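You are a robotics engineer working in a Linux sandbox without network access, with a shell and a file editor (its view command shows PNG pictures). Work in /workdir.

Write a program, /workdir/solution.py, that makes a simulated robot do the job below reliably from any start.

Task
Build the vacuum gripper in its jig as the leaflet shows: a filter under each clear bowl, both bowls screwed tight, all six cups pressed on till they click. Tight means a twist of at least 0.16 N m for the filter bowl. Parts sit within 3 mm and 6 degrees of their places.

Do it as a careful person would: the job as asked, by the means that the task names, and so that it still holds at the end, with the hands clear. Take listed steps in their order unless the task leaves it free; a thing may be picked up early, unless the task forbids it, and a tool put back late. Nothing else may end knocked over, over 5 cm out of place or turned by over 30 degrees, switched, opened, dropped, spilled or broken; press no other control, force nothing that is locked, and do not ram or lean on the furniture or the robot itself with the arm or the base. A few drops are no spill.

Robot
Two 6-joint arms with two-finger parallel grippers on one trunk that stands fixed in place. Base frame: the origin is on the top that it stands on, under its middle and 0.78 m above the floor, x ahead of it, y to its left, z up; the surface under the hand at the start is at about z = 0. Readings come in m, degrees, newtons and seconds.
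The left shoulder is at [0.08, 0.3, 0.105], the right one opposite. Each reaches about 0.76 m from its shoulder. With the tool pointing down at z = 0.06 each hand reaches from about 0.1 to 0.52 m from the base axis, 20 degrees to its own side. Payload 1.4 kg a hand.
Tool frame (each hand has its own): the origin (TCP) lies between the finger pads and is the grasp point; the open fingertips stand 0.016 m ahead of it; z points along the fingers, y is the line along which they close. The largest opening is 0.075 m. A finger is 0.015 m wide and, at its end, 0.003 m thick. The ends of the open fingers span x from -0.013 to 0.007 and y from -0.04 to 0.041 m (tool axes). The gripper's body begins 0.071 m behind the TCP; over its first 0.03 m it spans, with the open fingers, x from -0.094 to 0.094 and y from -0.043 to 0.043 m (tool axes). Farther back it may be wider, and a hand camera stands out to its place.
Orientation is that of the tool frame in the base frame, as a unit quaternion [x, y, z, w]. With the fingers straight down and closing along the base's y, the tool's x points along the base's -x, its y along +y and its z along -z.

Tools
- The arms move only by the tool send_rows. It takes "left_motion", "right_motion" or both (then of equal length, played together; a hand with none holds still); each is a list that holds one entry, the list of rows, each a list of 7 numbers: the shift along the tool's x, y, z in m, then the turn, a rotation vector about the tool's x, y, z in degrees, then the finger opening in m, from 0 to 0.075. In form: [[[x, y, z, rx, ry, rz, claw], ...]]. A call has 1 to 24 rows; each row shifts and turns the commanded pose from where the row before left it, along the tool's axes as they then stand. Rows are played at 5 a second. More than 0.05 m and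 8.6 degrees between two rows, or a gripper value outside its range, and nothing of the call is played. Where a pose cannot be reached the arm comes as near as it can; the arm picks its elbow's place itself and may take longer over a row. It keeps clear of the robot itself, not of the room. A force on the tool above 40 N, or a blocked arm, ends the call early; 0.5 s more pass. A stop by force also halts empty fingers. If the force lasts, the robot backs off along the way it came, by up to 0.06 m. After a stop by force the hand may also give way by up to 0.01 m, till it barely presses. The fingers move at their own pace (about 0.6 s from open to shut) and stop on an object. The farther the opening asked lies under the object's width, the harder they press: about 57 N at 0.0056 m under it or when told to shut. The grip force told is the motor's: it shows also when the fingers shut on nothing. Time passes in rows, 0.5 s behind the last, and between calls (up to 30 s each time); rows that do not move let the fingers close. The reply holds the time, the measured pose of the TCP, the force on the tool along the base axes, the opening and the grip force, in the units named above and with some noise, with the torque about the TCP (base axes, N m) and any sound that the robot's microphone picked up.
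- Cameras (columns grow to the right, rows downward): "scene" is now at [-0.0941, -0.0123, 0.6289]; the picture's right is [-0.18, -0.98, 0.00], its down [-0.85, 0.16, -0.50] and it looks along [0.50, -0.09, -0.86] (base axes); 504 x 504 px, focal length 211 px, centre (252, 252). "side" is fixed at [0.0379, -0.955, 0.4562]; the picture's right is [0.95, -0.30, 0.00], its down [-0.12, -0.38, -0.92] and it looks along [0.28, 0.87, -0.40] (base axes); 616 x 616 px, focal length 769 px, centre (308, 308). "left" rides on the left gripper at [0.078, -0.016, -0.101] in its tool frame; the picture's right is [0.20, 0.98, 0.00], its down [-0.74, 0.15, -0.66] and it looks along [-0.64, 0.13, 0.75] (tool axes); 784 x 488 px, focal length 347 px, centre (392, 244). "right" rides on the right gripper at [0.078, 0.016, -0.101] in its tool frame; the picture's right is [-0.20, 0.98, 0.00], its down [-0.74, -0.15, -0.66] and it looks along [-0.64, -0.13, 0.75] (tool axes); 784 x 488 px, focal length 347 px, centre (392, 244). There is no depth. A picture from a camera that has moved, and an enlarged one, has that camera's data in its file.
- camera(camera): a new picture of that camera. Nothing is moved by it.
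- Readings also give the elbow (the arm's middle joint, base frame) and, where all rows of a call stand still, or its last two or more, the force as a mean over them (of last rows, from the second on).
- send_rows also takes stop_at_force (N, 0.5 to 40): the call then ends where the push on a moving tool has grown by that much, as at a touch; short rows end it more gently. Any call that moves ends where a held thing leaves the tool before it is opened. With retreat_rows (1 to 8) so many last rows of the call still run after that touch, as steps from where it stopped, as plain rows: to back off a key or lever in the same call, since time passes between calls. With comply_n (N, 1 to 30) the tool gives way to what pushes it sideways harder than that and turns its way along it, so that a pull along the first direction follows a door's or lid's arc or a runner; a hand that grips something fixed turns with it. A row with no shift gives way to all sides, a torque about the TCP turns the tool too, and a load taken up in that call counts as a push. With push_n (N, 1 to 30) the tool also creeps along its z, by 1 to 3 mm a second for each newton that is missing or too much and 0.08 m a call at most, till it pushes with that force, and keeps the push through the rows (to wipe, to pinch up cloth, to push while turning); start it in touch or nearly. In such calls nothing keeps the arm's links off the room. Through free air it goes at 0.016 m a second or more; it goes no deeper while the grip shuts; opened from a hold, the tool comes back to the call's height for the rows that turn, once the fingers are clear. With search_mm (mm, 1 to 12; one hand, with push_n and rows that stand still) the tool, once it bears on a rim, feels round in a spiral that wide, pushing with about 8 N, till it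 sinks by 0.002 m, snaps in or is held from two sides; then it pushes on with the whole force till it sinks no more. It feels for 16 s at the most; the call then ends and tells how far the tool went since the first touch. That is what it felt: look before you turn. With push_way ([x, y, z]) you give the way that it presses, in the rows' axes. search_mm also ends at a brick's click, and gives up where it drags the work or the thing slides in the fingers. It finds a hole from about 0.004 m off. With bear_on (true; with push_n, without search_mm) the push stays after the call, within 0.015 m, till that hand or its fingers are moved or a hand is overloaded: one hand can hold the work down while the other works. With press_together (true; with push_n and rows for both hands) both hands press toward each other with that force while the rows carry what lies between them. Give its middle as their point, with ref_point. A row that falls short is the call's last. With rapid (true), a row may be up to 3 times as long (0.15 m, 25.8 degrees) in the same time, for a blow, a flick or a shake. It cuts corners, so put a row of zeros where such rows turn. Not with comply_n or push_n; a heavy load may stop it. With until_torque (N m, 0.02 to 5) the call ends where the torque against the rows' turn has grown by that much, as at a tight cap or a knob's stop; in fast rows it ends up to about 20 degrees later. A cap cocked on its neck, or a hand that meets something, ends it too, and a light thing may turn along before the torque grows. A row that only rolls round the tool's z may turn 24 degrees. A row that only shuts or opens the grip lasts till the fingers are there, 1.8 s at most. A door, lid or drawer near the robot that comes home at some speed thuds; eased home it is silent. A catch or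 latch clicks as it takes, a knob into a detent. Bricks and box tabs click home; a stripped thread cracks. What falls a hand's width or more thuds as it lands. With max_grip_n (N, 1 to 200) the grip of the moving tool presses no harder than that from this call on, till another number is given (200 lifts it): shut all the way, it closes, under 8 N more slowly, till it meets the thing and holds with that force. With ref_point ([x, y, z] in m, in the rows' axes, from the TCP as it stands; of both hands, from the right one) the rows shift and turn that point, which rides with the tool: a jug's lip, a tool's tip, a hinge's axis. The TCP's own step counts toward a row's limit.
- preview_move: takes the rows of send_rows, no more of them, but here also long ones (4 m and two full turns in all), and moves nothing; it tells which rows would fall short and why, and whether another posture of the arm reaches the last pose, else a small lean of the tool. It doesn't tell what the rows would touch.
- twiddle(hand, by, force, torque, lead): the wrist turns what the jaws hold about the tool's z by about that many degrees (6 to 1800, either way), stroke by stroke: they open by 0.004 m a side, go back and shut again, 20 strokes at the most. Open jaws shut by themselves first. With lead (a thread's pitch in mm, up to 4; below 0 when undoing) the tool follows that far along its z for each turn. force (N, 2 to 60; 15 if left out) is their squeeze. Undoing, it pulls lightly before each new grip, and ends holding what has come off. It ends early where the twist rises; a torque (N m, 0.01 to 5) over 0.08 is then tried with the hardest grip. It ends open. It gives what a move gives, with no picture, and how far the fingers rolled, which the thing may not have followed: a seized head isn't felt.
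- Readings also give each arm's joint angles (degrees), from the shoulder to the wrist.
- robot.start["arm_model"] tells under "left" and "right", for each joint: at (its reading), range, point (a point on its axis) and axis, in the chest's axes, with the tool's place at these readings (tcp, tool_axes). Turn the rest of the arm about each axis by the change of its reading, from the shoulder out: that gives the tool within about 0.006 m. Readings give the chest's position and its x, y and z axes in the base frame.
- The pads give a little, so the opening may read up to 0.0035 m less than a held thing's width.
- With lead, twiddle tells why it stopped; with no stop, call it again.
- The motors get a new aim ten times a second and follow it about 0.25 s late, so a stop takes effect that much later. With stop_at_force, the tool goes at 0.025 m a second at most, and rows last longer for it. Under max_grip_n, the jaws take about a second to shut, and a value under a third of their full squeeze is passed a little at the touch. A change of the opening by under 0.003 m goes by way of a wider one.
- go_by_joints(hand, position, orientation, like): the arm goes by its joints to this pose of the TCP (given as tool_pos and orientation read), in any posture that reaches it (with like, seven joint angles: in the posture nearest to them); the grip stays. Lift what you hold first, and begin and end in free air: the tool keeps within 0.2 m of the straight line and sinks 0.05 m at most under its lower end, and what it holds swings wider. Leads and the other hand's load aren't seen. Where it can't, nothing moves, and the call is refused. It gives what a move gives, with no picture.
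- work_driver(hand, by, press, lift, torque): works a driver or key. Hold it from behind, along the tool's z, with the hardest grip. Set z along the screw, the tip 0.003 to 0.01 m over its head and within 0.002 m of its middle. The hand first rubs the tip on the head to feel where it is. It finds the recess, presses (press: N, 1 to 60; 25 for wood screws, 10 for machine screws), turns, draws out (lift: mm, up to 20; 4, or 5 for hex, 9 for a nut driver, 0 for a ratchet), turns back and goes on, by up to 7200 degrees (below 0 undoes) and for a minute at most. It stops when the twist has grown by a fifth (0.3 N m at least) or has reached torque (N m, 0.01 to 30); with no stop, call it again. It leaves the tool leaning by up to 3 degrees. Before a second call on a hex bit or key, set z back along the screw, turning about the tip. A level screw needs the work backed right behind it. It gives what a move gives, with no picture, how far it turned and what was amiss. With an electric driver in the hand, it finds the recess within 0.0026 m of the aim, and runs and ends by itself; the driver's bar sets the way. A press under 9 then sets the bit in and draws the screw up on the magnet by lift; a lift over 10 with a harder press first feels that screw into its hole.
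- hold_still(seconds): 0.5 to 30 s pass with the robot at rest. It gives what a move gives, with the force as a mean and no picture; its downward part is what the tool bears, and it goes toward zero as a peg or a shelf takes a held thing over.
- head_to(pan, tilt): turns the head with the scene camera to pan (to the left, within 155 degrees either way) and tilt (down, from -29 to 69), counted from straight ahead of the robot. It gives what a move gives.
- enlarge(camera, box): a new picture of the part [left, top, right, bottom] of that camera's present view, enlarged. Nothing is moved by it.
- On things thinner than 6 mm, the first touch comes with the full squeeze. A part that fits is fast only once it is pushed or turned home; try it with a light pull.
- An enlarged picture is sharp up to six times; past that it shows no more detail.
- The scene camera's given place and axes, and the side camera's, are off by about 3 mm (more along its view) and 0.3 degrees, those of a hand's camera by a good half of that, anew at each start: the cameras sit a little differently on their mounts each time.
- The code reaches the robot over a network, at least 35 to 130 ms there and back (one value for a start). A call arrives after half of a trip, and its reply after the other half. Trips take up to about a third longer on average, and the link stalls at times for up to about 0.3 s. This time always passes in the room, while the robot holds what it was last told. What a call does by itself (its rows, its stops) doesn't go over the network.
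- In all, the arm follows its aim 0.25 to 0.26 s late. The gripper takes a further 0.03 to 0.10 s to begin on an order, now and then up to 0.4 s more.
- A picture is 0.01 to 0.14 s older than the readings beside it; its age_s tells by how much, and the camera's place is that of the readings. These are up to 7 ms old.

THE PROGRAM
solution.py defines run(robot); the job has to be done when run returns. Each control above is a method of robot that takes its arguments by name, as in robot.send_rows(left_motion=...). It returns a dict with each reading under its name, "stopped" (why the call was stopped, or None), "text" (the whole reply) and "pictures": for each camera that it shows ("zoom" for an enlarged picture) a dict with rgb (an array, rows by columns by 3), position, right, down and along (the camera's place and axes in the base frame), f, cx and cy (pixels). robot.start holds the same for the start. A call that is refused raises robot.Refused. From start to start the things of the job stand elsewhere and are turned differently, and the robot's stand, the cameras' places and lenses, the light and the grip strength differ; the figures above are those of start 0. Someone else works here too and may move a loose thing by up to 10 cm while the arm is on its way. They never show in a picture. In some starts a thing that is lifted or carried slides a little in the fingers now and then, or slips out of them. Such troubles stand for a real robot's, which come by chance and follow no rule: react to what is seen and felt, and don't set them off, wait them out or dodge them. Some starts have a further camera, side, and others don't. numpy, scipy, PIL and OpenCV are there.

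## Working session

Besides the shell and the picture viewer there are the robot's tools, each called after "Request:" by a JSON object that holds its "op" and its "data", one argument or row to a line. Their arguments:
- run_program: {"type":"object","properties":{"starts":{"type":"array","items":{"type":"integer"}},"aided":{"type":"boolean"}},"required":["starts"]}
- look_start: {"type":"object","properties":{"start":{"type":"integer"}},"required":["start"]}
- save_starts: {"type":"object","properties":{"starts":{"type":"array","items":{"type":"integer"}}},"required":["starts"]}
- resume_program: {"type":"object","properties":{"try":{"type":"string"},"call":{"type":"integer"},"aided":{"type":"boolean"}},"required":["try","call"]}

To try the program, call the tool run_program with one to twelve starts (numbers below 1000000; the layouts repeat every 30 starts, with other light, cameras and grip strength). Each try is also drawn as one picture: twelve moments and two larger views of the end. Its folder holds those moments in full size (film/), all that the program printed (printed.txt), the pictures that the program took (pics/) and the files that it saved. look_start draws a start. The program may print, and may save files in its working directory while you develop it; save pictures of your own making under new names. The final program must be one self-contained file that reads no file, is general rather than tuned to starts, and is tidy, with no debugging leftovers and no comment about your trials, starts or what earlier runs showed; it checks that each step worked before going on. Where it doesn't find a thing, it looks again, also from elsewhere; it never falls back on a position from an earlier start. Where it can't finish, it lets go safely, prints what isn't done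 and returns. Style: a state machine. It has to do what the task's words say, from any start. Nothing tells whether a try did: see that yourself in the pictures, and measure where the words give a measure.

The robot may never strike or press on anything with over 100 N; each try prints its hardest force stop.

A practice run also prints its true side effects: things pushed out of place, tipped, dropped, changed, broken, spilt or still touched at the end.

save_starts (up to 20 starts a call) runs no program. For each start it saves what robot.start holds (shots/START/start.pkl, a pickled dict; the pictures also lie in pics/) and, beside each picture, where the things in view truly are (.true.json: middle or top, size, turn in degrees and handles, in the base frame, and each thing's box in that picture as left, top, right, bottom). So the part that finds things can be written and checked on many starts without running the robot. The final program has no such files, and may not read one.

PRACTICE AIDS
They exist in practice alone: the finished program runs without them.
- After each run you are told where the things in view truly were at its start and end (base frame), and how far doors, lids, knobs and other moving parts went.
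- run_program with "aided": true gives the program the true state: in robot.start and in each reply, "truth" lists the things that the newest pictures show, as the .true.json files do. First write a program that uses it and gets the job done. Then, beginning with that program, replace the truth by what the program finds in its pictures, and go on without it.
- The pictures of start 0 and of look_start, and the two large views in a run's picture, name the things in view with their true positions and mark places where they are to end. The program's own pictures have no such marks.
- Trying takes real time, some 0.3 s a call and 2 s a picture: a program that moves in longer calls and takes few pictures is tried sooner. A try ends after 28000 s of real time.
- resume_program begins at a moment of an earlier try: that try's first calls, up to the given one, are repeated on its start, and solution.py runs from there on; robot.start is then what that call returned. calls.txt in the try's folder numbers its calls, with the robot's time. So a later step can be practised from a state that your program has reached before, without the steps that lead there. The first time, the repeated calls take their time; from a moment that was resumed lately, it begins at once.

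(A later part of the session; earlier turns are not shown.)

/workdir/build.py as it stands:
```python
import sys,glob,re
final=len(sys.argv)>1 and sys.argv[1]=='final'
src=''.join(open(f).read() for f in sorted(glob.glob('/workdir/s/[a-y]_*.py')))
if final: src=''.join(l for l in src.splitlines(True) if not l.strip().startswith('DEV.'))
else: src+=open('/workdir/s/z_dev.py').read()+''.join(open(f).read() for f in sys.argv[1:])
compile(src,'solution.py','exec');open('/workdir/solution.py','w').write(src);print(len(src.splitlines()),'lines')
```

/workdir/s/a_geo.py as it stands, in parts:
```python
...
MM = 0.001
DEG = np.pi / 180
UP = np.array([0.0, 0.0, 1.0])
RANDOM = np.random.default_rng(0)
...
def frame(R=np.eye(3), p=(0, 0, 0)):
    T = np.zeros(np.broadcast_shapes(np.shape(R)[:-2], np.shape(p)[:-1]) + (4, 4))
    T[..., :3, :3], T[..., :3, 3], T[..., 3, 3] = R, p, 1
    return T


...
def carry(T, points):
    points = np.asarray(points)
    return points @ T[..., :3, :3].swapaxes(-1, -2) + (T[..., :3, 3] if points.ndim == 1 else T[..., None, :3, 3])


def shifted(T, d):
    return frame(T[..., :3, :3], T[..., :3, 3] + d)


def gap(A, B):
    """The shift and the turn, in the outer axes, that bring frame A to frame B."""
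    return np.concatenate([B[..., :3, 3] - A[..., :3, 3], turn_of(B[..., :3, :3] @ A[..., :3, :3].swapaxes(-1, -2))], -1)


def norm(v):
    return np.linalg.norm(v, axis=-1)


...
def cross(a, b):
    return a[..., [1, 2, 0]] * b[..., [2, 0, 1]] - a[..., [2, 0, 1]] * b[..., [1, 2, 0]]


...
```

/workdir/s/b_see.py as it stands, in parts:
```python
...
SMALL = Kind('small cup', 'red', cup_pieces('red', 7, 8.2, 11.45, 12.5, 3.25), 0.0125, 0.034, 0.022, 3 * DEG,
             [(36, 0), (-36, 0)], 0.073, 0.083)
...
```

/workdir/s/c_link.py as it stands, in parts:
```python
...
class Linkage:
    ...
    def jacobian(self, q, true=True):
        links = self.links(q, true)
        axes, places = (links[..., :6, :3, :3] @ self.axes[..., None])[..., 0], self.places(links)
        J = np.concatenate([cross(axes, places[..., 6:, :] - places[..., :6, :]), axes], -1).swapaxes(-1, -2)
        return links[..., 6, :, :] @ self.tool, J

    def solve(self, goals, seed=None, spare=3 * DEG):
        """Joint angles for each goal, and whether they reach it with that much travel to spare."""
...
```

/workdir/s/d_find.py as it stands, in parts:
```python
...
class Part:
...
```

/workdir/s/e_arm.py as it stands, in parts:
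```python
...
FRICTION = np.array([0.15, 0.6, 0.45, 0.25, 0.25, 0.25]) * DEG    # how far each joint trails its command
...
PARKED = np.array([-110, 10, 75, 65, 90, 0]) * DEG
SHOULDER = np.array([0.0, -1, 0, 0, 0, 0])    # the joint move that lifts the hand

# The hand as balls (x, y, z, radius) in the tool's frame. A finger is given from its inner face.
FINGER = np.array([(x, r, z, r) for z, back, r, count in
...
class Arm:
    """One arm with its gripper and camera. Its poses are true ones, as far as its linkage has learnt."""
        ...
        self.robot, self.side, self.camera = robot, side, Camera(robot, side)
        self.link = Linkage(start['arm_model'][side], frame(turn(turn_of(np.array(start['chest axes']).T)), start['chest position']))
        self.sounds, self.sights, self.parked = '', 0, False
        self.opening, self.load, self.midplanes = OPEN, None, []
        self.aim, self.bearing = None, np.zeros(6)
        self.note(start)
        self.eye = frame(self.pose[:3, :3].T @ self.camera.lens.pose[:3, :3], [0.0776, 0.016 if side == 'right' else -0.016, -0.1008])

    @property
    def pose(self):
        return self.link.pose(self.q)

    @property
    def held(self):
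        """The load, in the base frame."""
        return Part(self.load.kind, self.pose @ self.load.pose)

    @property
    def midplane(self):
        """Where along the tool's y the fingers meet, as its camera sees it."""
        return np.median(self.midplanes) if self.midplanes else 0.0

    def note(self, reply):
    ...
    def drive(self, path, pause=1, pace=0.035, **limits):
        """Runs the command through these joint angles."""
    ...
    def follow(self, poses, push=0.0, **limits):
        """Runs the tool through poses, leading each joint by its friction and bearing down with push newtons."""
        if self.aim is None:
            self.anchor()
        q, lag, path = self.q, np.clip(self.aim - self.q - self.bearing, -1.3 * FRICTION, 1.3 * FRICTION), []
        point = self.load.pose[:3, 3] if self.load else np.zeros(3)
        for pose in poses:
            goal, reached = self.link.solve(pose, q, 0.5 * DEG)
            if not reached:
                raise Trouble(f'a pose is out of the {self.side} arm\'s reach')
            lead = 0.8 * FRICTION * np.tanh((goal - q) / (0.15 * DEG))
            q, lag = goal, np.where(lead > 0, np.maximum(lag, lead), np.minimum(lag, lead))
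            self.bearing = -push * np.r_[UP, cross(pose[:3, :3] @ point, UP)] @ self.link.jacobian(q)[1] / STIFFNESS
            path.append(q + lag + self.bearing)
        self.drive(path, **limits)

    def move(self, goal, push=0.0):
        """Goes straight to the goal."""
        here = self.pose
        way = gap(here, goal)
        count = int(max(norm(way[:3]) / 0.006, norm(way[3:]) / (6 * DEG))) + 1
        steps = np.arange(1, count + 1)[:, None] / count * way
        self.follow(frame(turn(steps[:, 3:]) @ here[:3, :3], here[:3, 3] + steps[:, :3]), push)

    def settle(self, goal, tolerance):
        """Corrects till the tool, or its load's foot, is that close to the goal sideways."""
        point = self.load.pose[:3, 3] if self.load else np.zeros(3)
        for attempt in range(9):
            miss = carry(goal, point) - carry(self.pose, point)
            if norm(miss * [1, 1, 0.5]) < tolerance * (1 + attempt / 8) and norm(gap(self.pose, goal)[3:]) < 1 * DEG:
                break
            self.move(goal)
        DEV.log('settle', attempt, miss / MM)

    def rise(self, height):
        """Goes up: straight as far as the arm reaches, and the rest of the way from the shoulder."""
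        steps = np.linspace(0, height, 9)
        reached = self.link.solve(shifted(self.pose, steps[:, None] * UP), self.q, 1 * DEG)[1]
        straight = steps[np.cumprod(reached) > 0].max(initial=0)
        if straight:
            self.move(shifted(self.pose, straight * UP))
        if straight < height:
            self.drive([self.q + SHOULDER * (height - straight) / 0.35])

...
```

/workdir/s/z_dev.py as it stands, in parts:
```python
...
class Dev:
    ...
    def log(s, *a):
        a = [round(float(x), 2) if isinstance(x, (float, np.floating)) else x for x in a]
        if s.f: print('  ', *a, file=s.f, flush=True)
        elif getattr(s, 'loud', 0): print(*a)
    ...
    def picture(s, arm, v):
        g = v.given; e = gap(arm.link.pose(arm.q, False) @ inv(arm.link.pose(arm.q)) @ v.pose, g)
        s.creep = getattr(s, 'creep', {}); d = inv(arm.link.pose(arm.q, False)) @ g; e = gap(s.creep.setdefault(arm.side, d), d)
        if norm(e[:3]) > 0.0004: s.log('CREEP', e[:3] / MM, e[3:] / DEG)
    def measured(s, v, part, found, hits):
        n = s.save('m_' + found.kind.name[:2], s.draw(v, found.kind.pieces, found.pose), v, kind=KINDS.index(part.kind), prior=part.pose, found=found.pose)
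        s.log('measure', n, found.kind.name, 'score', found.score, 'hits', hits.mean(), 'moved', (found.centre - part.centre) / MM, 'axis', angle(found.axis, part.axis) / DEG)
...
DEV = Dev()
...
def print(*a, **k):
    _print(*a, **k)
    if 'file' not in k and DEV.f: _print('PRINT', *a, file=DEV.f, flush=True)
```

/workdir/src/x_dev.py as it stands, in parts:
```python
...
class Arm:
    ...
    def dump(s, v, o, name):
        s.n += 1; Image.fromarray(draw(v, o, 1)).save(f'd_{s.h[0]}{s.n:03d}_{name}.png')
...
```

```bash
cd /workdir && grep -v CREEP runs/014_start30/log.txt | grep -v '^   turn' | cut -c1-150 | awk 'NR>=130 && NR<300'
```

```text
   travel 18 3 43
   measure d029 bowl score 0.66 hits 0.86 moved [0.37 0.66 0.39] axis 1.7
   sight d030 [-0.56  0.47 -0.02] [-0.09 -0.01  0.22] 238 0.66
   settle 3 [-0.42 -0.4  -0.5 ]
   lower [-0.59 -0.77 35.39] [0.07 0.1 ] [ 1.09  0.21  0.25 -0.55  0.12  0.27]
   lower [-0.46 -1.31 28.83] [ 0.16 -0.02] [ 0.7   0.68 -0.06 -0.18 -0.46 -0.38]
   lower [-1.18 -1.21 22.28] [0.42 0.17] [ 1.03  0.45  0.65 -1.84  0.56 -0.32]
   lower [ 0.23 -0.75 17.59] [ 0.21 -0.1 ] [ 2.44  0.33  0.94 -1.78  1.29  0.49]
   lower [-0.39 -0.93 13.02] [0.14 0.08] [ 1.58  0.23  0.64 -1.42  1.08  0.46]
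   lower [-0.42  0.3   9.48] [ 0.11 -0.08] [ 0.92  0.22  0.62 -0.94 -0.02 -0.12]
   lower [-1.16  0.22  7.18] [ 0.35 -0.25] [ 0.08  0.22  0.72 -1.38  1.58 -0.67]
   lower [-0.13  0.06  6.46] [ 0.24 -0.32] [ 1.45  0.55  1.33 -2.52  2.73 -0.54]
   lower [-0.62  0.52  6.31] [ 0.16 -0.29] [ 1.44  0.76  1.94 -2.87  2.34  0.17]
   lower [-0.68  0.29  5.95] [ 0.06 -0.12] [ 0.74  1.35  2.34 -2.31  1.24 -0.69]
== release right t=303.4 real=303 cpu=18
   measure d031 bowl score 0.8 hits 0.79 moved [-0.32  0.35  3.53] axis 1.52
   sits [-0.88  0.18  6.54] 1.51
== choose right t=307.9 real=307 cpu=18
== screw right t=307.9 real=307 cpu=18
   travel 10 16 49
   sight d032 [ 1.31 -0.69 -0.03] [ 0.01 -0.03  0.05] 138 0.48
   measure d033 bowl score 0.81 hits 0.85 moved [ 0.39 -0.21  4.32] axis 0.44
   sits [ 0.25 -0.12  7.32] 0.45
   settle 1 [-0.82 -0.41  0.06]
   settle 1 [ 0.25 -0.74  0.7 ]
   settle 1 [ 0.46  0.42 -0.09]
   settle 2 [0.22 0.87 0.07]
   settle 3 [-0.43 -0.81 -0.66]
   settle 7 [0.16 0.72 1.4 ]
   settle 4 [-0.21 -0.12  1.13]
   settle 8 [0.76 0.99 1.3 ]
   sight d034 [ 0.29  0.52 -0.62] [ 0.13 -0.09  0.18] 145 0.51
   measure d035 bowl score 0.82 hits 0.7 moved [ 0.2   0.09 -2.54] axis 0.35
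   sits [ 0.15 -0.02  0.46] 0.46
== choose right t=458.6 real=456 cpu=20
   chosen small cup right cost 6.47 grip 20 7.0 [243.83 153.91  26.  ] -> Seat [ 283.66 -119.63   73.03] [-0. -0.  1.]
== fetch right t=458.6 real=456 cpu=21
   travel 9 12 21
   measure d036 small cup score 0.78 hits 0.92 moved [-1.04  0.2   1.66] axis 1.08
   settle 5 [-1.31  0.77  0.88]
   settle 4 [-0.93  0.25  1.14]
== mount right t=477.7 real=468 cpu=21
   travel 3 9 26
   measure d037 small cup score 0.7 hits 0.85 moved [0.18 0.75 1.24] axis 1.73
   sight d038 [ 0.39  0.48 -0.14] [ 0.02 -0.15 -0.05] 318 0.63
   settle 8 [1.61 1.68 2.72]
   lower [-1.29 -1.83  9.79] [ 0.07 -0.04] [-0.35  2.22  0.44 -2.22 -1.7  -1.46]
   lower [-1.8  -1.02  9.74] [ 0.01 -0.08] [-0.08  2.29 -0.64 -2.89 -0.55 -2.39]
   lower [-1.65 -0.89  9.72] [-0.03 -0.11] [-0.77  2.68 -0.52 -2.02 -0.71 -1.54]
   measure d039 small cup score 0.71 hits 0.85 moved [-0.03 -0.06 -0.01] axis 0.15
   sight d040 [ 0.75  0.14 -0.62] [-0.1  -0.17 -0.17] 283 0.61
   settle 2 [-0.3  -0.44 -0.08]
   lower [ 0.11 -0.7   7.22] [-0.01 -0.08] [ 0.37  1.19 -1.15  2.54 -0.44 -1.35]
   lower [-0.51  0.47  0.74] [ 0.43 -0.07] [-0.05  0.63 -0.75  2.03 -0.67 -2.37]
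   !! 501.1 None ['heard: snap']
   lower [ 0.33  0.74 -0.36] [-0.53 -0.61] [-0.77  0.53 -0.47  1.94  0.16 -2.39]
   lower [ 0.82  0.29 -0.61] [-0.46 -0.62] [-0.28  1.91 -1.51  3.09 -0.4  -2.03]
   lower [ 0.46  0.57 -0.7 ] [-0.25 -0.56] [ 0.68  2.4  -1.02  2.39  0.13 -1.25]
== press right t=503.0 real=498 cpu=22
   press 3 [ 283.44 -119.2    72.91] 
   press 5 [ 282.95 -118.67   72.78] 
   press 7 [ 283.16 -118.73   72.63] 
   press 9 [ 283.66 -119.46   72.47] 
   press 12 [ 282.63 -118.94   72.2 ] 
   press 15 [ 282.88 -119.42   71.92] 
== release right t=510.0 real=508 cpu=22
   measure d041 small cup score 0.89 hits 0.77 moved [ 1.33  0.33 -0.59] axis 1.42
   sits [ 0.94  0.19 -0.58] 1.52
== choose right t=514.5 real=513 cpu=23
   chosen small cup right cost 6.96 grip 10 7.0 [ 262.31 -286.69   26.  ] -> Seat [ 355.66 -119.74   73.04] [-0. -0.  1.]
== fetch right t=514.5 real=513 cpu=23
   travel 12 16 40
   measure d042 small cup score 0.9 hits 0.78 moved [-0.28 -1.6   0.42] axis 0.45
   settle 8 [4.18 0.48 3.74]
   settle 8 [4.06 0.27 3.12]
== mount right t=543.6 real=534 cpu=24
   travel 18 9 30
   measure d043 small cup score 0.67 hits 0.72 moved [1.33 0.03 3.05] axis 0.39
   sight d044 [1.3  0.11 0.07] [-0.21  0.07 -0.33] 199 0.69
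   settle 8 [2.23 2.96 4.13]
   lower [-2.27 -1.72  8.18] [-0.1   0.06] [ 0.28  1.86 -0.06 -1.87 -2.37 -0.68]
   lower [-2.07 -1.7   8.12] [-0.09  0.05] [-0.62  2.11 -1.09 -3.04 -2.22 -1.16]
   lower [-1.74 -2.12  8.15] [-0.11  0.05] [-0.35  2.51 -1.05 -2.95 -2.06 -1.23]
   measure d045 small cup score 0.68 hits 0.73 moved [-0.1  -0.01  0.11] axis 0.11
   sight d046 [ 0.7   0.14 -0.18] [-0.22  0.01 -0.18] 235 0.71
   settle 8 [2.74 2.52 3.22]
   lower [-1.8  -1.87  8.01] [-0.29 -0.06] [-0.84  2.52 -1.29  0.24 -2.63 -1.59]
   lower [-1.71 -1.78  8.09] [-0.3  -0.12] [-0.76  2.56 -2.38 -0.73 -2.32 -1.15]
   lower [-1.52 -1.88  8.01] [-0.27 -0.19] [ 0.57  2.93 -2.04 -0.81 -1.86 -0.86]
   measure d047 small cup score 0.68 hits 0.74 moved [-0.   -0.01 -0.02] axis 0.05
   sight d048 [ 0.39  0.65 -0.18] [-0.22 -0.04 -0.05] 232 0.71
   settle 8 [0.85 1.29 3.44]
   lower [ 0.13 -0.05  4.03] [-0.24 -0.24] [-0.43  0.68 -1.62  3.65 -1.96 -2.63]
   !! 586.1 None ['heard: snap']
   lower [ 0.67  0.08 -1.43] [-0.4 -0.3] [-0.6   1.18 -1.99  4.61 -1.83 -1.35]
   lower [ 1.07 -0.27 -1.73] [-0.53 -0.4 ] [-0.1   1.94 -0.37  2.63 -1.71 -1.33]
   lower [ 0.72  0.3  -1.87] [-0.51 -0.3 ] [-0.16  2.35 -0.4   2.15 -2.   -0.12]
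== press right t=588.1 real=589 cpu=25
   press 3 [ 357.46 -119.93   71.51] 
   press 5 [ 357.36 -119.86   71.25] 
   press 7 [ 357.59 -119.92   71.14] 
   press 9 [ 357.85 -120.51   70.84] 
   press 12 [ 357.34 -120.01   70.57] 
   press 15 [ 358.06 -120.79   70.43] 
== release right t=595.1 real=602 cpu=25
   measure d049 small cup score 0.92 hits 0.71 moved [ 1.69  0.2  -0.85] axis 0.85
   sits [ 1.52  0.01 -0.85] 0.74
== choose right t=599.6 real=607 cpu=26
   chosen large cup right cost 5.95 grip 20 7.0 [ 440.89 -363.29   26.  ] -> Seat [ 283.49 -227.63   73.03] [-0. -0.  1.]
== fetch right t=599.6 real=608 cpu=27
   travel 10 14 38
   measure d050 large cup score 0.91 hits 0.72 moved [-1.19 -1.31  1.79] axis 0.91
   settle 8 [2.97 1.67 2.92]
   settle 8 [5.5  1.24 3.86]
== mount right t=627.8 real=632 cpu=27
   travel 10 4 30
   measure d051 large cup score 0.78 hits 0.87 moved [4.24 0.94 3.25] axis 1.66
   sight d052 [ 0.37 -0.14 -0.24] [ 0.13 -0.15 -0.39] 186 0.61
   settle 8 [3.76 1.23 2.51]
   lower [-3.33 -1.14 10.05] [0.06 0.37] [-2.87  2.66  0.41 -3.95 -2.91 -2.57]
   lower [-3.29 -0.91  9.9 ] [0.07 0.36] [-3.06  2.61 -0.59 -4.14 -2.7  -2.16]
   lower [-3.1  -1.25  9.91] [0.07 0.35] [-2.35  2.85 -0.23 -3.69 -2.51 -1.94]
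   measure d053 large cup score 0.77 hits 0.86 moved [-0.28 -0.01  0.21] axis 0.12
   sight d054 [ 0.36  0.74 -0.86] [ 0.21 -0.25 -0.09] 140 0.53
   settle 8 [3.61 1.49 3.06]
   lower [-2.77 -0.68  9.45] [0.29 0.23] [-0.52  2.27  0.71 -3.32 -2.05 -1.33]
   lower [-2.39 -1.07  9.47] [0.22 0.21] [-0.24  2.3   0.85 -3.99 -1.55 -1.49]
   lower [-2.28 -0.53  9.27] [0.05 0.14] [-0.62  2.79  1.08 -2.64 -2.54 -3.04]
   measure d055 large cup score 0.77 hits 0.86 moved [-0.    0.03 -0.01] axis 0.11
   sight d056 [ 0.3  -0.14 -0.88] [ 0.23 -0.26 -0.2 ] 147 0.58
   settle 8 [3.18 0.67 3.61]
   lower [-1.54  0.06  1.74] [0.42 0.25] [-1.17  1.4  -2.06  3.26 -0.44 -2.47]
   !! 670.0 None ['heard: snap']
   lower [-1.08 -0.04 -0.45] [0.34 0.24] [-1.88  1.5   0.56 -1.32 -0.81 -2.16]
   lower [-1.09 -0.44 -0.51] [0.33 0.24] [-1.29  1.62  1.52 -3.81 -0.97 -1.51]
   lower [-1.35  0.41 -0.64] [-0.15  0.18] [-1.92  2.71  1.54 -1.68 -1.67 -0.75]
== press right t=671.9 real=697 cpu=29
   press 3 [ 283.23 -227.54   73.28] 
   press 5 [ 283.07 -227.35   72.88] 
   press 7 [ 282.95 -227.59   72.8 ] 
   press 9 [ 282.98 -227.67   72.67] 
   press 12 [ 282.77 -227.75   72.54] 
   press 15 [ 282.69 -228.11   71.55] 
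== release right t=678.9 real=709 cpu=29
   measure d057 large cup score 0.88 hits 0.88 moved [ 0.48 -0.41 -0.27] axis 0.75
   sits [ 0.69 -0.47 -0.27] 0.61
== choose right t=683.4 real=714 cpu=29
   chosen large cup right cost 6.26 grip 20 7.0 [300.68 146.51  26.  ] -> Seat [283.82 -11.63  73.04] [-0. -0.  1.]
== fetch right t=683.4 real=715 cpu=30
   travel 9 13 19
   measure d058 large cup score 0.88 hits 0.76 moved [-0.35  0.98  1.46] axis 1.49
   settle 4 [-0.82  0.78  3.64]
   settle 5 [-0.1  -0.62  1.96]
== mount right t=703.0 real=730 cpu=31
   travel 2 4 18
   measure d059 large cup score 0.75 hits 0.87 moved [-0.8   0.01  1.78] axis 0.83
   sight d060 [-0.34 -0.12 -0.5 ] [-0.23 -0.21  0.11] 185 0.63
   settle 8 [3.33 1.18 3.58]
   lower [-2.62 -0.75  9.03] [ 0.35 -0.1 ] [-2.73  1.79  0.89 -3.04 -1.24 -2.48]
   lower [-2.31 -0.72  8.92] [ 0.29 -0.14] [-2.57  1.84  1.01 -3.4   0.24 -2.19]
   lower [-2.4 -0.6  8.9] [ 0.  -0.4] [-2.99  2.89  0.49 -1.01 -0.22 -2.26]
   measure d061 large cup score 0.76 hits 0.84 moved [ 0.03  0.02 -0.01] axis 0.05
   sight d062 [-0.68  0.02 -0.33] [-0.14 -0.23  0.16] 164 0.61
   settle 8 [ 0.87 -0.11  2.33]
   lower [-0.46 -0.04  4.84] [ 0.09 -0.16] [-1.95  0.56 -1.33  2.9  -0.42 -2.08]
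   lower [-0.61  0.1   0.51] [ 0.09 -0.16] [-2.18  0.82 -0.72  1.64 -1.01 -2.31]
   !! 731.8 None ['heard: snap']
   lower [-0.7   0.46 -0.66] [-0.05 -0.22] [-2.73  1.23  0.38 -0.34 -1.75 -1.79]
   lower [-0.41  0.37 -0.81] [ 0.02 -0.25] [-2.13  1.61  0.69 -1.27 -1.75 -1.99]
   lower [-0.41  0.41 -0.97] [-0.14 -0.33] [-2.43  2.36  0.9  -0.54 -2.15 -1.61]
```

```bash
cd /workdir && cp -r s /tmp/s_014 && python - <<'E'
import re
f='s/e_arm.py';t=open(f).read()
t=t.replace("""SHOULDER = np.array([0.0, -1, 0, 0, 0, 0])    # the joint move that lifts the hand
""","""SHOULDER = np.array([0.0, -1, 0, 0, 0, 0])    # the joint move that lifts the hand
FINE = [0, 1, 3]    # the joints that make small corrections; the fewer move, the less they stick and slip
""")
t=t.replace("""    @property
    def midplane(self):""","""    @property
    def point(self):
        \"\"\"The point that has to be accurate, in the tool's frame: the load's foot, or else the tool's origin.\"\"\"
        return self.load.pose[:3, 3] if self.load else np.zeros(3)

    @property
    def midplane(self):""")
t=t.replace("""-1.3 * FRICTION, 1.3 * FRICTION), []
        point = self.load.pose[:3, 3] if self.load else np.zeros(3)
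""","""-3 * FRICTION, 3 * FRICTION), []
""")
t=t.replace("cross(pose[:3, :3] @ point, UP)","cross(pose[:3, :3] @ self.point, UP)")
a=t.index("    def settle(");b=t.index("    def rise(")
t=t[:a]+'''    def nudge(self, place):
        """Brings the point to a place close by with three joints only, letting the tool tilt a little."""
        (pose, J), q = self.link.jacobian(self.q), self.q.copy()
        J = J[:3] + cross(J[3:].T, pose[:3, :3] @ self.point).T
        q[FINE] += np.linalg.solve(J[:, FINE], place - carry(pose, self.point))
        self.follow([self.link.pose(q)])

    def settle(self, goal, tolerance):
        """Corrects till the point is that close to where the goal puts it."""
        place = carry(goal, self.point)
        for attempt in range(9):
            miss = place - carry(self.pose, self.point)
            if norm(miss) > 0.003 or norm(gap(self.pose, goal)[3:]) > 1.2 * DEG:
                self.move(goal)
            elif norm(miss * [1, 1, 0.4]) > tolerance * (1 + attempt / 8):
                self.nudge(place)
            else:
                break
        DEV.log('settle', attempt, miss / MM)

'''+t[b:]
open(f,'w').write(t)
f='s/z_dev.py';t=open(f).read()
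a=t.index("        g = v.given;");b=t.index("    def measured(")
t=t[:a]+"        pass\n"+t[b:]
open(f,'w').write(t)
E
cat > x/ctl2.py <<'E'
def run(robot):
    a = Arm(robot, 'right'); rec = []
    a.load = Part(SMALL, frame(p=[0, 0, 0.03]))
    for q0 in (np.array([10, 15, 85, 55, 90, 10]) * DEG, np.array([30, 25, 65, 55, 95, -40]) * DEG):
        a.aim = None; a.drive([q0], pause=2); T = a.link.pose(q0); print(T[:3, 3])
        for i in range(14):
            mode = i % 2
            G = shifted(T, RANDOM.normal(size=3) * 0.004)
            a.move(shifted(G, 0.015 * UP)); a.move(G); place = carry(G, a.point); errs = []
            for k in range(4):
                errs.append((carry(a.pose, a.point) - place) / MM)
                if norm(errs[-1] * [1, 1, .4]) < 0.4: break
                a.nudge(place) if mode else a.move(G)
            e0 = (carry(a.pose, a.point) - place) / MM
            if mode: a.nudge(place - 0.006 * UP)
            else: a.move(shifted(G, -0.006 * UP))
            e1 = (carry(a.pose, a.point) - place) / MM
            DEV.log(mode, np.array([norm(e[:2]) for e in errs]), 'settled', e0, 'down', e1, 'tilt', norm(gap(a.pose, G)[3:]) / DEG)
E
python build.py x/ctl2.py
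```

```text
1556 lines
```

Request:
{"op": "run_program", "data": {
  "starts": [30,35]
}}

```text
start 30: the program ran to its end; ended at 215 s after 189 calls; force stops 0; side effects: none; picture: runs/016_start30/film.png
truly, at the start (base frame, m): filter middle [0.395, 0.058, 0.023], turned -29.0 degrees; filter middle [0.39, -0.496, 0.023], turned 119.0 degrees; filter bowl middle [0.289, 0.048, 0.031], turned 50.0 degrees; filter bowl middle [0.379, -0.441, 0.031], turned 47.0 degrees; large bellows cup middle [0.375, 0.225, 0.026], turned -90.0 degrees; small bellows cup middle [0.24, 0.152, 0.026], turned 124.0 degrees; large bellows cup middle [0.375, 0.145, 0.026], turned -90.0 degrees; large bellows cup middle [0.296, 0.145, 0.026], turned 81.0 degrees; small bellows cup middle [0.258, -0.286, 0.026], turned -168.0 degrees; large bellows cup middle [0.435, -0.362, 0.026], turned 119.0 degrees; gripper manifold middle [0.324, -0.12, 0.046], turned -90.0 degrees; letter m middle [0.561, -0.188, 0.03], turned -98.0 degrees; gripper kit board middle [0.315, -0.12, 0.016], turned -90.0 degrees; gripper leaflet middle [0.55, 0.085, 0.133], turned -90.0 degrees; letter a middle [0.64, -0.464, 0.072], turned -11.0 degrees; letter box middle [0.666, -0.483, 0.047], turned -102.0 degrees
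truly, at the end (base frame, m): filter middle [0.395, 0.058, 0.023], turned -29.0 degrees; filter middle [0.39, -0.496, 0.023], turned 119.0 degrees; filter bowl middle [0.289, 0.048, 0.031], turned 50.0 degrees; filter bowl middle [0.379, -0.441, 0.031], turned 47.0 degrees; large bellows cup middle [0.375, 0.225, 0.026], turned -90.0 degrees; small bellows cup middle [0.24, 0.152, 0.026], turned 124.0 degrees; large bellows cup middle [0.375, 0.145, 0.026], turned -90.0 degrees; large bellows cup middle [0.296, 0.145, 0.026], turned 81.0 degrees; small bellows cup middle [0.258, -0.286, 0.026], turned -168.0 degrees; large bellows cup middle [0.435, -0.362, 0.026], turned 119.0 degrees; letter m middle [0.561, -0.188, 0.03], turned -98.0 degrees; gripper leaflet middle [0.55, 0.085, 0.133], turned -90.0 degrees; gripper manifold middle [0.324, -0.12, 0.046], turned -90.0 degrees; gripper kit board middle [0.315, -0.12, 0.016], turned -90.0 degrees
[ 0.45 -0.22  0.14]
[ 0.5  -0.09  0.19]

start 35: the program ran to its end; ended at 228 s after 188 calls; force stops 0; side effects: none; picture: runs/016_start35/film.png
truly, at the start (base frame, m): filter middle [0.434, -0.149, 0.023], turned 10.0 degrees; filter middle [0.419, -0.187, 0.023], turned -138.0 degrees; filter bowl middle [0.208, 0.026, 0.031], turned -72.0 degrees; filter bowl middle [0.519, -0.369, 0.022], turned -24.0 degrees; large bellows cup middle [0.375, 0.225, 0.026], turned -90.0 degrees; small bellows cup middle [0.33, 0.151, 0.026], turned -175.0 degrees; large bellows cup middle [0.375, 0.145, 0.026], turned -90.0 degrees; large bellows cup middle [0.277, 0.189, 0.026], turned -151.0 degrees; small bellows cup middle [0.476, -0.206, 0.017], turned -15.0 degrees; large bellows cup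 middle [0.543, -0.268, 0.017], turned -172.0 degrees; gripper manifold middle [0.324, -0.12, 0.046], turned -90.0 degrees; letter m middle [0.561, -0.188, 0.03], turned -98.0 degrees; gripper kit board middle [0.315, -0.12, 0.016], turned -90.0 degrees; gripper leaflet middle [0.55, 0.085, 0.133], turned -90.0 degrees; letter r middle [0.641, -0.404, 0.072], turned -101.0 degrees; letter a middle [0.64, -0.464, 0.072], turned -11.0 degrees
truly, at the end (base frame, m): filter middle [0.434, -0.149, 0.023], turned 10.0 degrees; filter middle [0.419, -0.187, 0.023], turned -138.0 degrees; filter bowl middle [0.208, 0.026, 0.031], turned -72.0 degrees; filter bowl middle [0.519, -0.369, 0.022], turned -24.0 degrees; large bellows cup middle [0.375, 0.225, 0.026], turned -90.0 degrees; small bellows cup middle [0.33, 0.151, 0.026], turned -175.0 degrees; large bellows cup middle [0.375, 0.145, 0.026], turned -90.0 degrees; large bellows cup middle [0.277, 0.189, 0.026], turned -151.0 degrees; small bellows cup middle [0.476, -0.206, 0.017], turned -15.0 degrees; large bellows cup middle [0.543, -0.268, 0.017], turned -172.0 degrees; letter m middle [0.561, -0.188, 0.03], turned -98.0 degrees; gripper leaflet middle [0.55, 0.085, 0.133], turned -90.0 degrees; gripper manifold middle [0.324, -0.12, 0.046], turned -90.0 degrees; gripper kit board middle [0.315, -0.12, 0.016], turned -90.0 degrees; letter r middle [0.641, -0.404, 0.072], turned -101.0 degrees; capital letter s middle [0.692, -0.418, 0.072], turned -105.0 degrees
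[ 0.46 -0.22  0.14]
[ 0.5  -0.09  0.19]
```

```bash
cd /workdir; ls -la --time-style=full-iso runs/016_start3*/ | grep -E 'log|calls|printed|film.png'; for s in 30 35; do sort -s -k1,1 runs/016_start$s/log.txt; done
```

```text
-rw-r--r--  1 agent agent    3961 1970-01-01 00:00:00.000000000 +0000 calls.txt
-rw-r--r--  1 agent agent 1164864 1970-01-01 00:00:00.000000000 +0000 film.png
-rw-r--r--  1 agent agent    2536 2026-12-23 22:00:46.867754706 +0000 log.txt
-rw-r--r--  1 agent agent      40 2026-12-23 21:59:58.472222875 +0000 printed.txt
-rw-r--r--  1 agent agent    3944 1970-01-01 00:00:00.000000000 +0000 calls.txt
-rw-r--r--  1 agent agent 1110669 1970-01-01 00:00:00.000000000 +0000 film.png
-rw-r--r--  1 agent agent    2543 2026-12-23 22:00:53.209147166 +0000 log.txt
-rw-r--r--  1 agent agent      40 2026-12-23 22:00:02.501245477 +0000 printed.txt
   0 [1.62 1.21 0.2 ] settled [-0.13 -0.15 -0.41] down [ 0.11  0.81 -4.9 ] tilt 0.11
   0 [0.24] settled [ 0.23  0.06 -0.08] down [-0.52 -0.07 -8.55] tilt 0.12
   0 [0.43 0.81 0.5  0.75] settled [ 0.07  0.33 -0.65] down [-0.84 -0.45 -7.71] tilt 0.14
   0 [1.3  1.94 1.12 0.85] settled [-0.72 -0.05 -1.17] down [ 0.4  -0.15 -5.38] tilt 0.03
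   0 [0.41 0.33 1.17 0.83] settled [1.08 0.12 0.4 ] down [-0.93 -0.38 -8.06] tilt 0.27
   0 [1.06 0.99 1.04 0.87] settled [ 0.82 -0.11  0.76] down [-0.88 -0.15 -7.35] tilt 0.29
   0 [0.98 1.36 0.41 0.53] settled [ 0.24 -0.29 -0.16] down [-0.79 -0.04 -7.54] tilt 0.28
   0 [1.1  0.88 0.18] settled [-0.16  0.08 -0.66] down [ 0.06 -0.33 -7.81] tilt 0.34
   0 [0.6  1.03 0.99 0.96] settled [0.47 0.93 3.1 ] down [ -1.05  -1.09 -11.43] tilt 0.6
   0 [1.85 0.18 0.3  0.38] settled [ 0.08 -0.02 -1.  ] down [ 0.17 -0.3  -7.59] tilt 0.27
   0 [0.23 0.62 0.66 1.15] settled [ 0.03 -1.03 -0.26] down [-0.92 -0.34 -8.38] tilt 0.14
   0 [1.38 0.71 0.82 0.92] settled [1.53 0.43 4.36] down [ -0.98   0.15 -10.53] tilt 0.47
   0 [1.12 1.2  0.81 1.26] settled [-0.71  0.44 -0.84] down [ 0.08 -0.11 -7.65] tilt 0.34
   0 [1.7  2.03 1.22 0.45] settled [ 0.19 -0.26  1.13] down [-0.54  0.04 -9.75] tilt 0.5
   1 [1.27 0.52 0.59 0.22] settled [-0.22 -0.01  0.78] down [ 0.34 -0.72 -3.43] tilt 0.33
   1 [1.02 1.16 0.53 0.76] settled [-0.73 -0.13 -1.66] down [ 1.71  1.41 -5.8 ] tilt 0.23
   1 [0.91 1.13 0.85 0.5 ] settled [-0.73 -0.02 -1.73] down [ 0.8   0.47 -4.9 ] tilt 0.31
   1 [1.57 0.46 0.74 0.55] settled [ 0.48 -0.32  1.81] down [-0.36  0.43 -4.11] tilt 0.38
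   1 [0.98 1.47 1.17 0.96] settled [ 0.33  0.28 -0.55] down [-1.11 -0.32 -6.29] tilt 0.98
   1 [1.07 0.46 0.24 0.77] settled [-0.78  0.02 -1.69] down [ 0.02  0.16 -3.87] tilt 0.26
   1 [0.76 0.67 0.43 0.33] settled [ 0.12  0.08 -0.49] down [ 0.43 -0.56 -4.92] tilt 0.23
   1 [0.81 0.6  0.72 2.72] settled [ 0.93  0.44 -1.78] down [-0.42 -0.04 -5.69] tilt 0.38
   1 [1.41 0.64 0.29] settled [ 0.28  0.06 -0.16] down [-1.53 -0.76 -5.38] tilt 0.6
   1 [0.5  0.08 0.57 1.08] settled [-0.77  0.24  0.12] down [-0.47  0.02 -4.17] tilt 0.37
   1 [1.89 1.15 1.42 1.06] settled [ 0.25  0.93 -1.4 ] down [-0.5  -0.32 -3.79] tilt 0.32
   1 [1.55 1.37 0.83 0.58] settled [ 0.13 -0.54 -0.95] down [-0.93 -0.97 -3.92] tilt 0.34
   1 [0.54 0.9  0.35 0.35] settled [ 0.07 -0.31 -0.64] down [-1.38 -0.84 -3.55] tilt 0.31
   1 [0.52 0.49 0.46 0.06] settled [-0.26  0.15  1.71] down [-1.98 -0.33 -1.88] tilt 0.05
PRINT [ 0.45 -0.22  0.14]
PRINT [ 0.5  -0.09  0.19]
   0 [0.23 0.77 0.16 0.55] settled [-0.34  0.08  0.11] down [-1.31 -0.68 -7.95] tilt 0.38
   0 [0.83 0.26 0.82 1.25] settled [-0.46  0.06 -0.02] down [-1.43 -0.43 -6.72] tilt 0.48
   0 [0.74 0.4  1.32 0.58] settled [ 0.83 -0.17  1.83] down [ 0.59 -0.15 -4.4 ] tilt 0.17
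   0 [1.4  0.27] settled [ 0.26 -0.07 -0.11] down [ 0.26  0.19 -5.35] tilt 0.36
   0 [1.26 0.76 2.   0.83] settled [0.53 0.22 0.58] down [-0.95 -0.98 -6.94] tilt 0.33
   0 [1.23 1.44 0.55 0.98] settled [-1.04 -0.99  0.47] down [-0.65 -0.41 -7.04] tilt 0.28
   0 [1.2  0.77 1.11 0.12] settled [-0.1  -0.07  0.74] down [ 0.36 -0.07 -6.39] tilt 0.08
   0 [0.63 0.26 0.2 ] settled [-0.13  0.14 -0.36] down [ 0.73  0.31 -2.18] tilt 0.61
   0 [0.36 2.48 1.04 0.71] settled [-0.3  -0.72 -1.74] down [-1.22  0.94 -7.06] tilt 0.31
   0 [0.4  0.56 1.01 1.19] settled [-0.99 -0.37 -2.27] down [-0.37  0.29 -6.69] tilt 0.32
   0 [1.   1.06 0.93 0.96] settled [ 2.   -0.28  0.91] down [-0.9   0.7  -9.31] tilt 0.66
   0 [1.34 1.55 1.96 0.9 ] settled [-0.32  0.52  1.43] down [ -1.    -1.1  -10.75] tilt 0.81
   0 [1.69 1.17 2.48 1.94] settled [-1.4   0.11 -1.48] down [-1.87 -0.6  -7.33] tilt 0.5
   0 [1.56 0.69 0.51 0.58] settled [-0.67 -0.34  1.04] down [-1.27  0.14 -8.95] tilt 0.71
   1 [1.34 0.45 0.24 0.2 ] settled [-0.2   0.02 -0.74] down [ 0.83 -0.44 -6.05] tilt 0.73
   1 [1.13 0.23 0.5  1.21] settled [-0.41  0.05 -0.19] down [ 0.66 -0.35 -3.67] tilt 0.34
   1 [0.88 0.97 1.75 0.54] settled [-0.1  -0.09  0.52] down [-0.5  -0.41 -7.  ] tilt 1.59
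   1 [1.15 0.93 1.31 0.57] settled [ 0.22 -0.25  0.8 ] down [-0.67  0.03 -5.95] tilt 1.03
   1 [1.31 0.45 0.72 0.76] settled [ 0.05 -0.48 -0.28] down [-0.76 -0.85 -5.34] tilt 0.75
   1 [0.95 1.39 0.86 0.1 ] settled [-0.05 -0.09  0.03] down [-0.41  0.2  -5.6 ] tilt 1.05
   1 [1.81 0.68 2.12 0.59] settled [-0.75 -0.14 -0.48] down [-0.64 -0.46 -5.48] tilt 0.91
   1 [0.77 1.48 0.39 0.22] settled [-0.18  0.12 -0.3 ] down [-0.64 -1.02 -4.94] tilt 0.51
   1 [0.72 0.85 0.63 0.73] settled [-0.1   0.13 -2.41] down [-0.16 -0.31 -5.15] tilt 0.61
   1 [1.35 1.62 0.83 0.89] settled [0.3  0.01 0.78] down [-1.58  0.6  -4.28] tilt 0.56
   1 [1.02 0.39] settled [-0.12  0.37 -0.11] down [-1.22 -0.81 -4.38] tilt 0.79
   1 [1.38 1.04 0.61 0.36] settled [-0.85  0.75  2.26] down [-1.1  -0.5  -3.74] tilt 0.45
   1 [1.94 1.61 1.84 0.57] settled [ 0.11  0.18 -0.26] down [-1.16 -0.73 -5.04] tilt 1.14
   1 [1.22 2.1  1.22 0.43] settled [ 0.86  0.27 -0.69] down [-0.73  1.85 -2.11] tilt 0.55
PRINT [ 0.46 -0.22  0.14]
PRINT [ 0.5  -0.09  0.19]
```

```bash
cd /workdir && cat > x/ctl3.py <<'E'
def run(robot):
    a = Arm(robot, 'right'); rec = []
    q0 = np.array([10, 15, 85, 55, 90, 10]) * DEG
    a.drive([q0], pause=2)
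    for i in range(12): a.drive([], pause=2); rec.append((-1, a.aim.copy(), a.q.copy()))
    for j in range(5):
        for s in [1] * 16 + [-1] * 24 + [1] * 8:
            a.drive([a.aim + s * np.eye(6)[j] * (0.15 if j in (1, 2) else 0.1) * DEG]); rec.append((j, a.aim.copy(), a.q.copy()))
    pickle.dump(rec, open('rec.pkl', 'wb'))
E
python build.py x/ctl3.py
cat > plot.py <<'E'
import numpy as np,cv2
def panel(series,w=500,h=220,title=''):
    im=np.full((h,w,3),255,np.uint8);lo=min(np.min(s) for s in series);hi=max(np.max(s) for s in series)+1e-9
    cols=[(0,0,0),(255,0,0),(0,160,0),(0,0,255),(255,0,255),(0,200,200),(255,140,0),(128,128,128)]
    for s,c in zip(series,cols):
        p=np.c_[np.linspace(10,w-10,len(s)),h-10-(np.array(s)-lo)/(hi-lo)*(h-30)].astype(np.int32)
        cv2.polylines(im,[p],False,c,1,cv2.LINE_AA)
        for x in p:cv2.circle(im,tuple(int(v) for v in x),1,c,-1)
    cv2.putText(im,f'{title} [{lo:.2f},{hi:.2f}]',(5,14),0,.45,(0,0,0));return im
def save(rows): cv2.imwrite('/workdir/v/a.png',np.vstack([np.hstack(r) for r in rows])[...,::-1])
E
```

```text
1547 lines
```

Request:
{"op": "run_program", "data": {
  "starts": [35]
}}

```text
start 35: the program ran to its end; ended at 263 s after 254 calls; force stops 0; side effects: none; picture: runs/017_start35/film.png
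truly, at the start (base frame, m): filter middle [0.434, -0.149, 0.023], turned 10.0 degrees; filter middle [0.419, -0.187, 0.023], turned -138.0 degrees; filter bowl middle [0.208, 0.026, 0.031], turned -72.0 degrees; filter bowl middle [0.519, -0.369, 0.022], turned -24.0 degrees; large bellows cup middle [0.375, 0.225, 0.026], turned -90.0 degrees; small bellows cup middle [0.33, 0.151, 0.026], turned -175.0 degrees; large bellows cup middle [0.375, 0.145, 0.026], turned -90.0 degrees; large bellows cup middle [0.277, 0.189, 0.026], turned -151.0 degrees; small bellows cup middle [0.476, -0.206, 0.017], turned -15.0 degrees; large bellows cup middle [0.543, -0.268, 0.017], turned -172.0 degrees; gripper manifold middle [0.324, -0.12, 0.046], turned -90.0 degrees; letter m middle [0.561, -0.188, 0.03], turned -98.0 degrees; gripper kit board middle [0.315, -0.12, 0.016], turned -90.0 degrees; gripper leaflet middle [0.55, 0.085, 0.133], turned -90.0 degrees; letter r middle [0.641, -0.404, 0.072], turned -101.0 degrees; letter a middle [0.64, -0.464, 0.072], turned -11.0 degrees
truly, at the end (base frame, m): filter middle [0.434, -0.149, 0.023], turned 10.0 degrees; filter middle [0.419, -0.187, 0.023], turned -138.0 degrees; filter bowl middle [0.208, 0.026, 0.031], turned -72.0 degrees; filter bowl middle [0.519, -0.369, 0.022], turned -24.0 degrees; large bellows cup middle [0.375, 0.225, 0.026], turned -90.0 degrees; small bellows cup middle [0.33, 0.151, 0.026], turned -175.0 degrees; large bellows cup middle [0.375, 0.145, 0.026], turned -90.0 degrees; large bellows cup middle [0.277, 0.189, 0.026], turned -151.0 degrees; small bellows cup middle [0.476, -0.206, 0.017], turned -15.0 degrees; large bellows cup middle [0.543, -0.268, 0.017], turned -172.0 degrees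; letter m middle [0.561, -0.188, 0.03], turned -98.0 degrees; gripper manifold middle [0.324, -0.12, 0.046], turned -90.0 degrees; gripper kit board middle [0.315, -0.12, 0.016], turned -90.0 degrees; gripper leaflet middle [0.55, 0.085, 0.133], turned -90.0 degrees; letter r middle [0.641, -0.404, 0.072], turned -101.0 degrees; letter a middle [0.64, -0.464, 0.072], turned -11.0 degrees
```

```bash
cd /workdir && python - <<'E'
import pickle,numpy as np
from plot import *
rec=pickle.load(open('runs/017_start35/rec.pkl','rb'));P=[]
for j in range(-1,5):
    A=np.degrees([r[1] for r in rec if r[0]==j]);Q=np.degrees([r[2] for r in rec if r[0]==j])
    P.append(panel([A[:,j]-A[0,j]]+[Q[:,k]-(A[0,k] if k==j else Q[0,k]) for k in range(6)],750,290,f'joint {j}; black cmd, red0 green1 blue2 magenta3 cyan4 orange5'))
save([P[:2],P[2:4],P[4:]])
E
```

```text
(no output)
```

View /workdir/v/a.png

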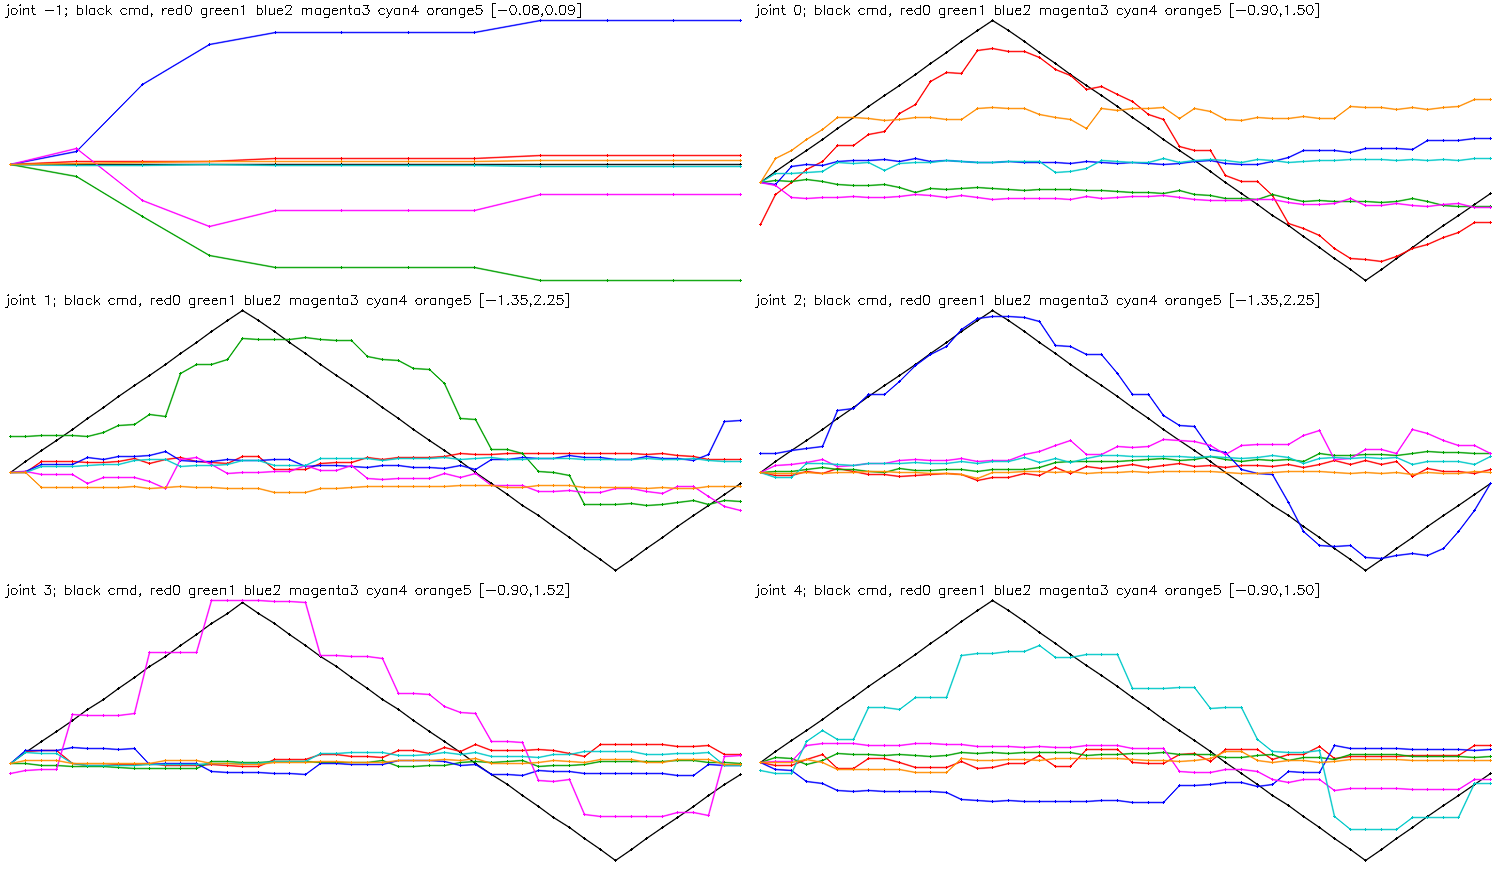

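```bash
cd /workdir && grep -E '^   turn|== screw' runs/014_start30/log.txt | cut -c1-90 | awk '{n++; if (n<8 || (n>22 && n<36) || n>62) print}'
```

```text
== screw right t=149.5 real=131 cpu=15
   turn 72 7.78 [ 0.19 -1.52  5.85] 0.06 1.14 0.0302
   turn 24 7.51 [-0.16 -1.71  5.58] 0.1 0.72 0.0302
   turn -24 7.25 [-0.53 -1.49  5.21] 0.06 0.78 0.0302
   turn -60 7.05 [-0.21 -2.22  5.19] 0.08 0.81 0.0302
   turn 72 6.78 [ 0.74 -0.73  5.49] 0.02 0.64 0.0302
   turn 24 6.51 [ 1.17 -1.8   5.47] 0.01 0.8 0.0302
   turn 24 2.51 [ 0.2  -2.03  2.91] 0.07 0.35 0.0302
   turn -24 2.25 [-0.19 -2.3   2.53] 0.06 0.31 0.0302
   turn -60 2.05 [-0.56 -1.89  2.4 ] 0.38 1.28 0.0302
== screw right t=307.9 real=307 cpu=18
   turn 87 7.05 [ 0.97 -0.19  6.22] 0.02 0.86 0.031
   turn 39 6.78 [ 1.42 -0.85  6.04] 0.02 0.38 0.031
   turn -9 6.52 [ 1.2  -1.52  6.03] 0.06 0.26 0.031
   turn -45 6.32 [ 0.78 -1.48  5.83] 0.05 0.19 0.031
   turn 87 6.05 [ 0.96 -1.29  5.56] 0.04 0.66 0.031
   turn 39 5.78 [ 0.5  -1.45  5.37] 0.03 0.38 0.031
   turn -9 5.52 [ 0.46 -1.33  5.05] 0.02 0.06 0.031
   turn -45 5.32 [ 0.2  -1.19  4.89] 0.05 -0.4 0.031
   turn 87 5.05 [ 0.7  -1.5   4.81] 0.05 0.46 0.031
```

```bash
cd /workdir && grep -E '^   turn|== screw' runs/014_start30/log.txt | cut -c1-90 | tail -26; grep -E '^   turn' runs/014_start30/log.txt | cut -c1-90 | sed -n 8,22p
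```

```text
== screw right t=307.9 real=307 cpu=18
   turn 87 7.05 [ 0.97 -0.19  6.22] 0.02 0.86 0.031
   turn 39 6.78 [ 1.42 -0.85  6.04] 0.02 0.38 0.031
   turn -9 6.52 [ 1.2  -1.52  6.03] 0.06 0.26 0.031
   turn -45 6.32 [ 0.78 -1.48  5.83] 0.05 0.19 0.031
   turn 87 6.05 [ 0.96 -1.29  5.56] 0.04 0.66 0.031
   turn 39 5.78 [ 0.5  -1.45  5.37] 0.03 0.38 0.031
   turn -9 5.52 [ 0.46 -1.33  5.05] 0.02 0.06 0.031
   turn -45 5.32 [ 0.2  -1.19  4.89] 0.05 -0.4 0.031
   turn 87 5.05 [ 0.7  -1.5   4.81] 0.05 0.46 0.031
   turn 39 4.78 [-0.08 -1.86  4.81] 0.05 0.15 0.031
   turn -9 4.52 [-0.36 -1.44  4.48] 0.04 0.22 0.031
   turn -45 4.32 [-0.05 -0.76  4.31] 0.09 -0.49 0.031
   turn 87 4.05 [ 0.88 -0.71  4.13] 0.05 0.55 0.031
   turn 39 3.78 [ 0.8  -1.36  3.8 ] 0.03 0.27 0.031
   turn -9 3.52 [ 0.62 -1.66  3.53] 0.01 0.61 0.031
   turn -45 3.32 [ 0.4  -1.05  3.33] 0.05 -0.18 0.031
   turn 87 3.05 [ 0.53 -0.88  1.27] 0.04 0.36 0.031
   turn 39 2.78 [ 0.35 -1.54  0.99] 0.06 0.28 0.031
   turn -9 2.52 [ 0.07 -1.46  0.7 ] -0.03 0.5 0.031
   turn -45 2.32 [ 0.25 -1.02  0.56] 0.05 -0.28 0.031
   turn 87 2.05 [ 0.41 -1.57  0.57] 0.04 0.58 0.031
   turn 39 1.78 [-0.24 -1.68  0.2 ] 0.08 0.09 0.031
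   turn -9 1.52 [-0.19 -1.67  0.27] 0.07 0.16 0.031
   turn -45 1.32 [ 0.   -0.96 -0.05] 0.25 1.22 0.031
   turn 131 1.29 [ 0.48 -0.49 -0.05] 0.34 1.77 0.0306
   turn -60 6.05 [ 0.23 -2.58  4.86] 0.09 0.88 0.0302
   turn 72 5.78 [ 0.45 -1.61  5.01] 0.03 0.53 0.0302
   turn 24 5.51 [ 0.16 -1.96  4.76] 0.07 0.7 0.0302
   turn -24 5.25 [-0.35 -1.97  4.55] 0.06 0.59 0.0302
   turn -60 5.05 [-0.23 -1.71  4.31] 0.06 0.79 0.0302
   turn 72 4.78 [ 0.96 -1.63  4.88] 0.08 0.63 0.0302
   turn 24 4.51 [ 0.43 -2.02  4.59] 0.07 0.61 0.0302
   turn -24 4.25 [-0.07 -2.31  4.41] 0.06 0.71 0.0302
   turn -60 4.05 [-0.31 -1.86  4.15] 0.07 0.61 0.0302
   turn 72 3.78 [ 0.71 -1.1   3.75] 0.06 0.7 0.0302
   turn 24 3.51 [ 0.44 -1.34  3.74] 0.08 0.52 0.0302
   turn -24 3.25 [-0.04 -1.99  3.45] 0.06 0.49 0.0302
   turn -60 3.05 [-0.37 -1.73  3.17] 0.08 0.39 0.0302
   turn 72 2.78 [ 0.66 -1.66  3.11] 0.06 0.51 0.0302
   turn 24 2.51 [ 0.2  -2.03  2.91] 0.07 0.35 0.0302
```

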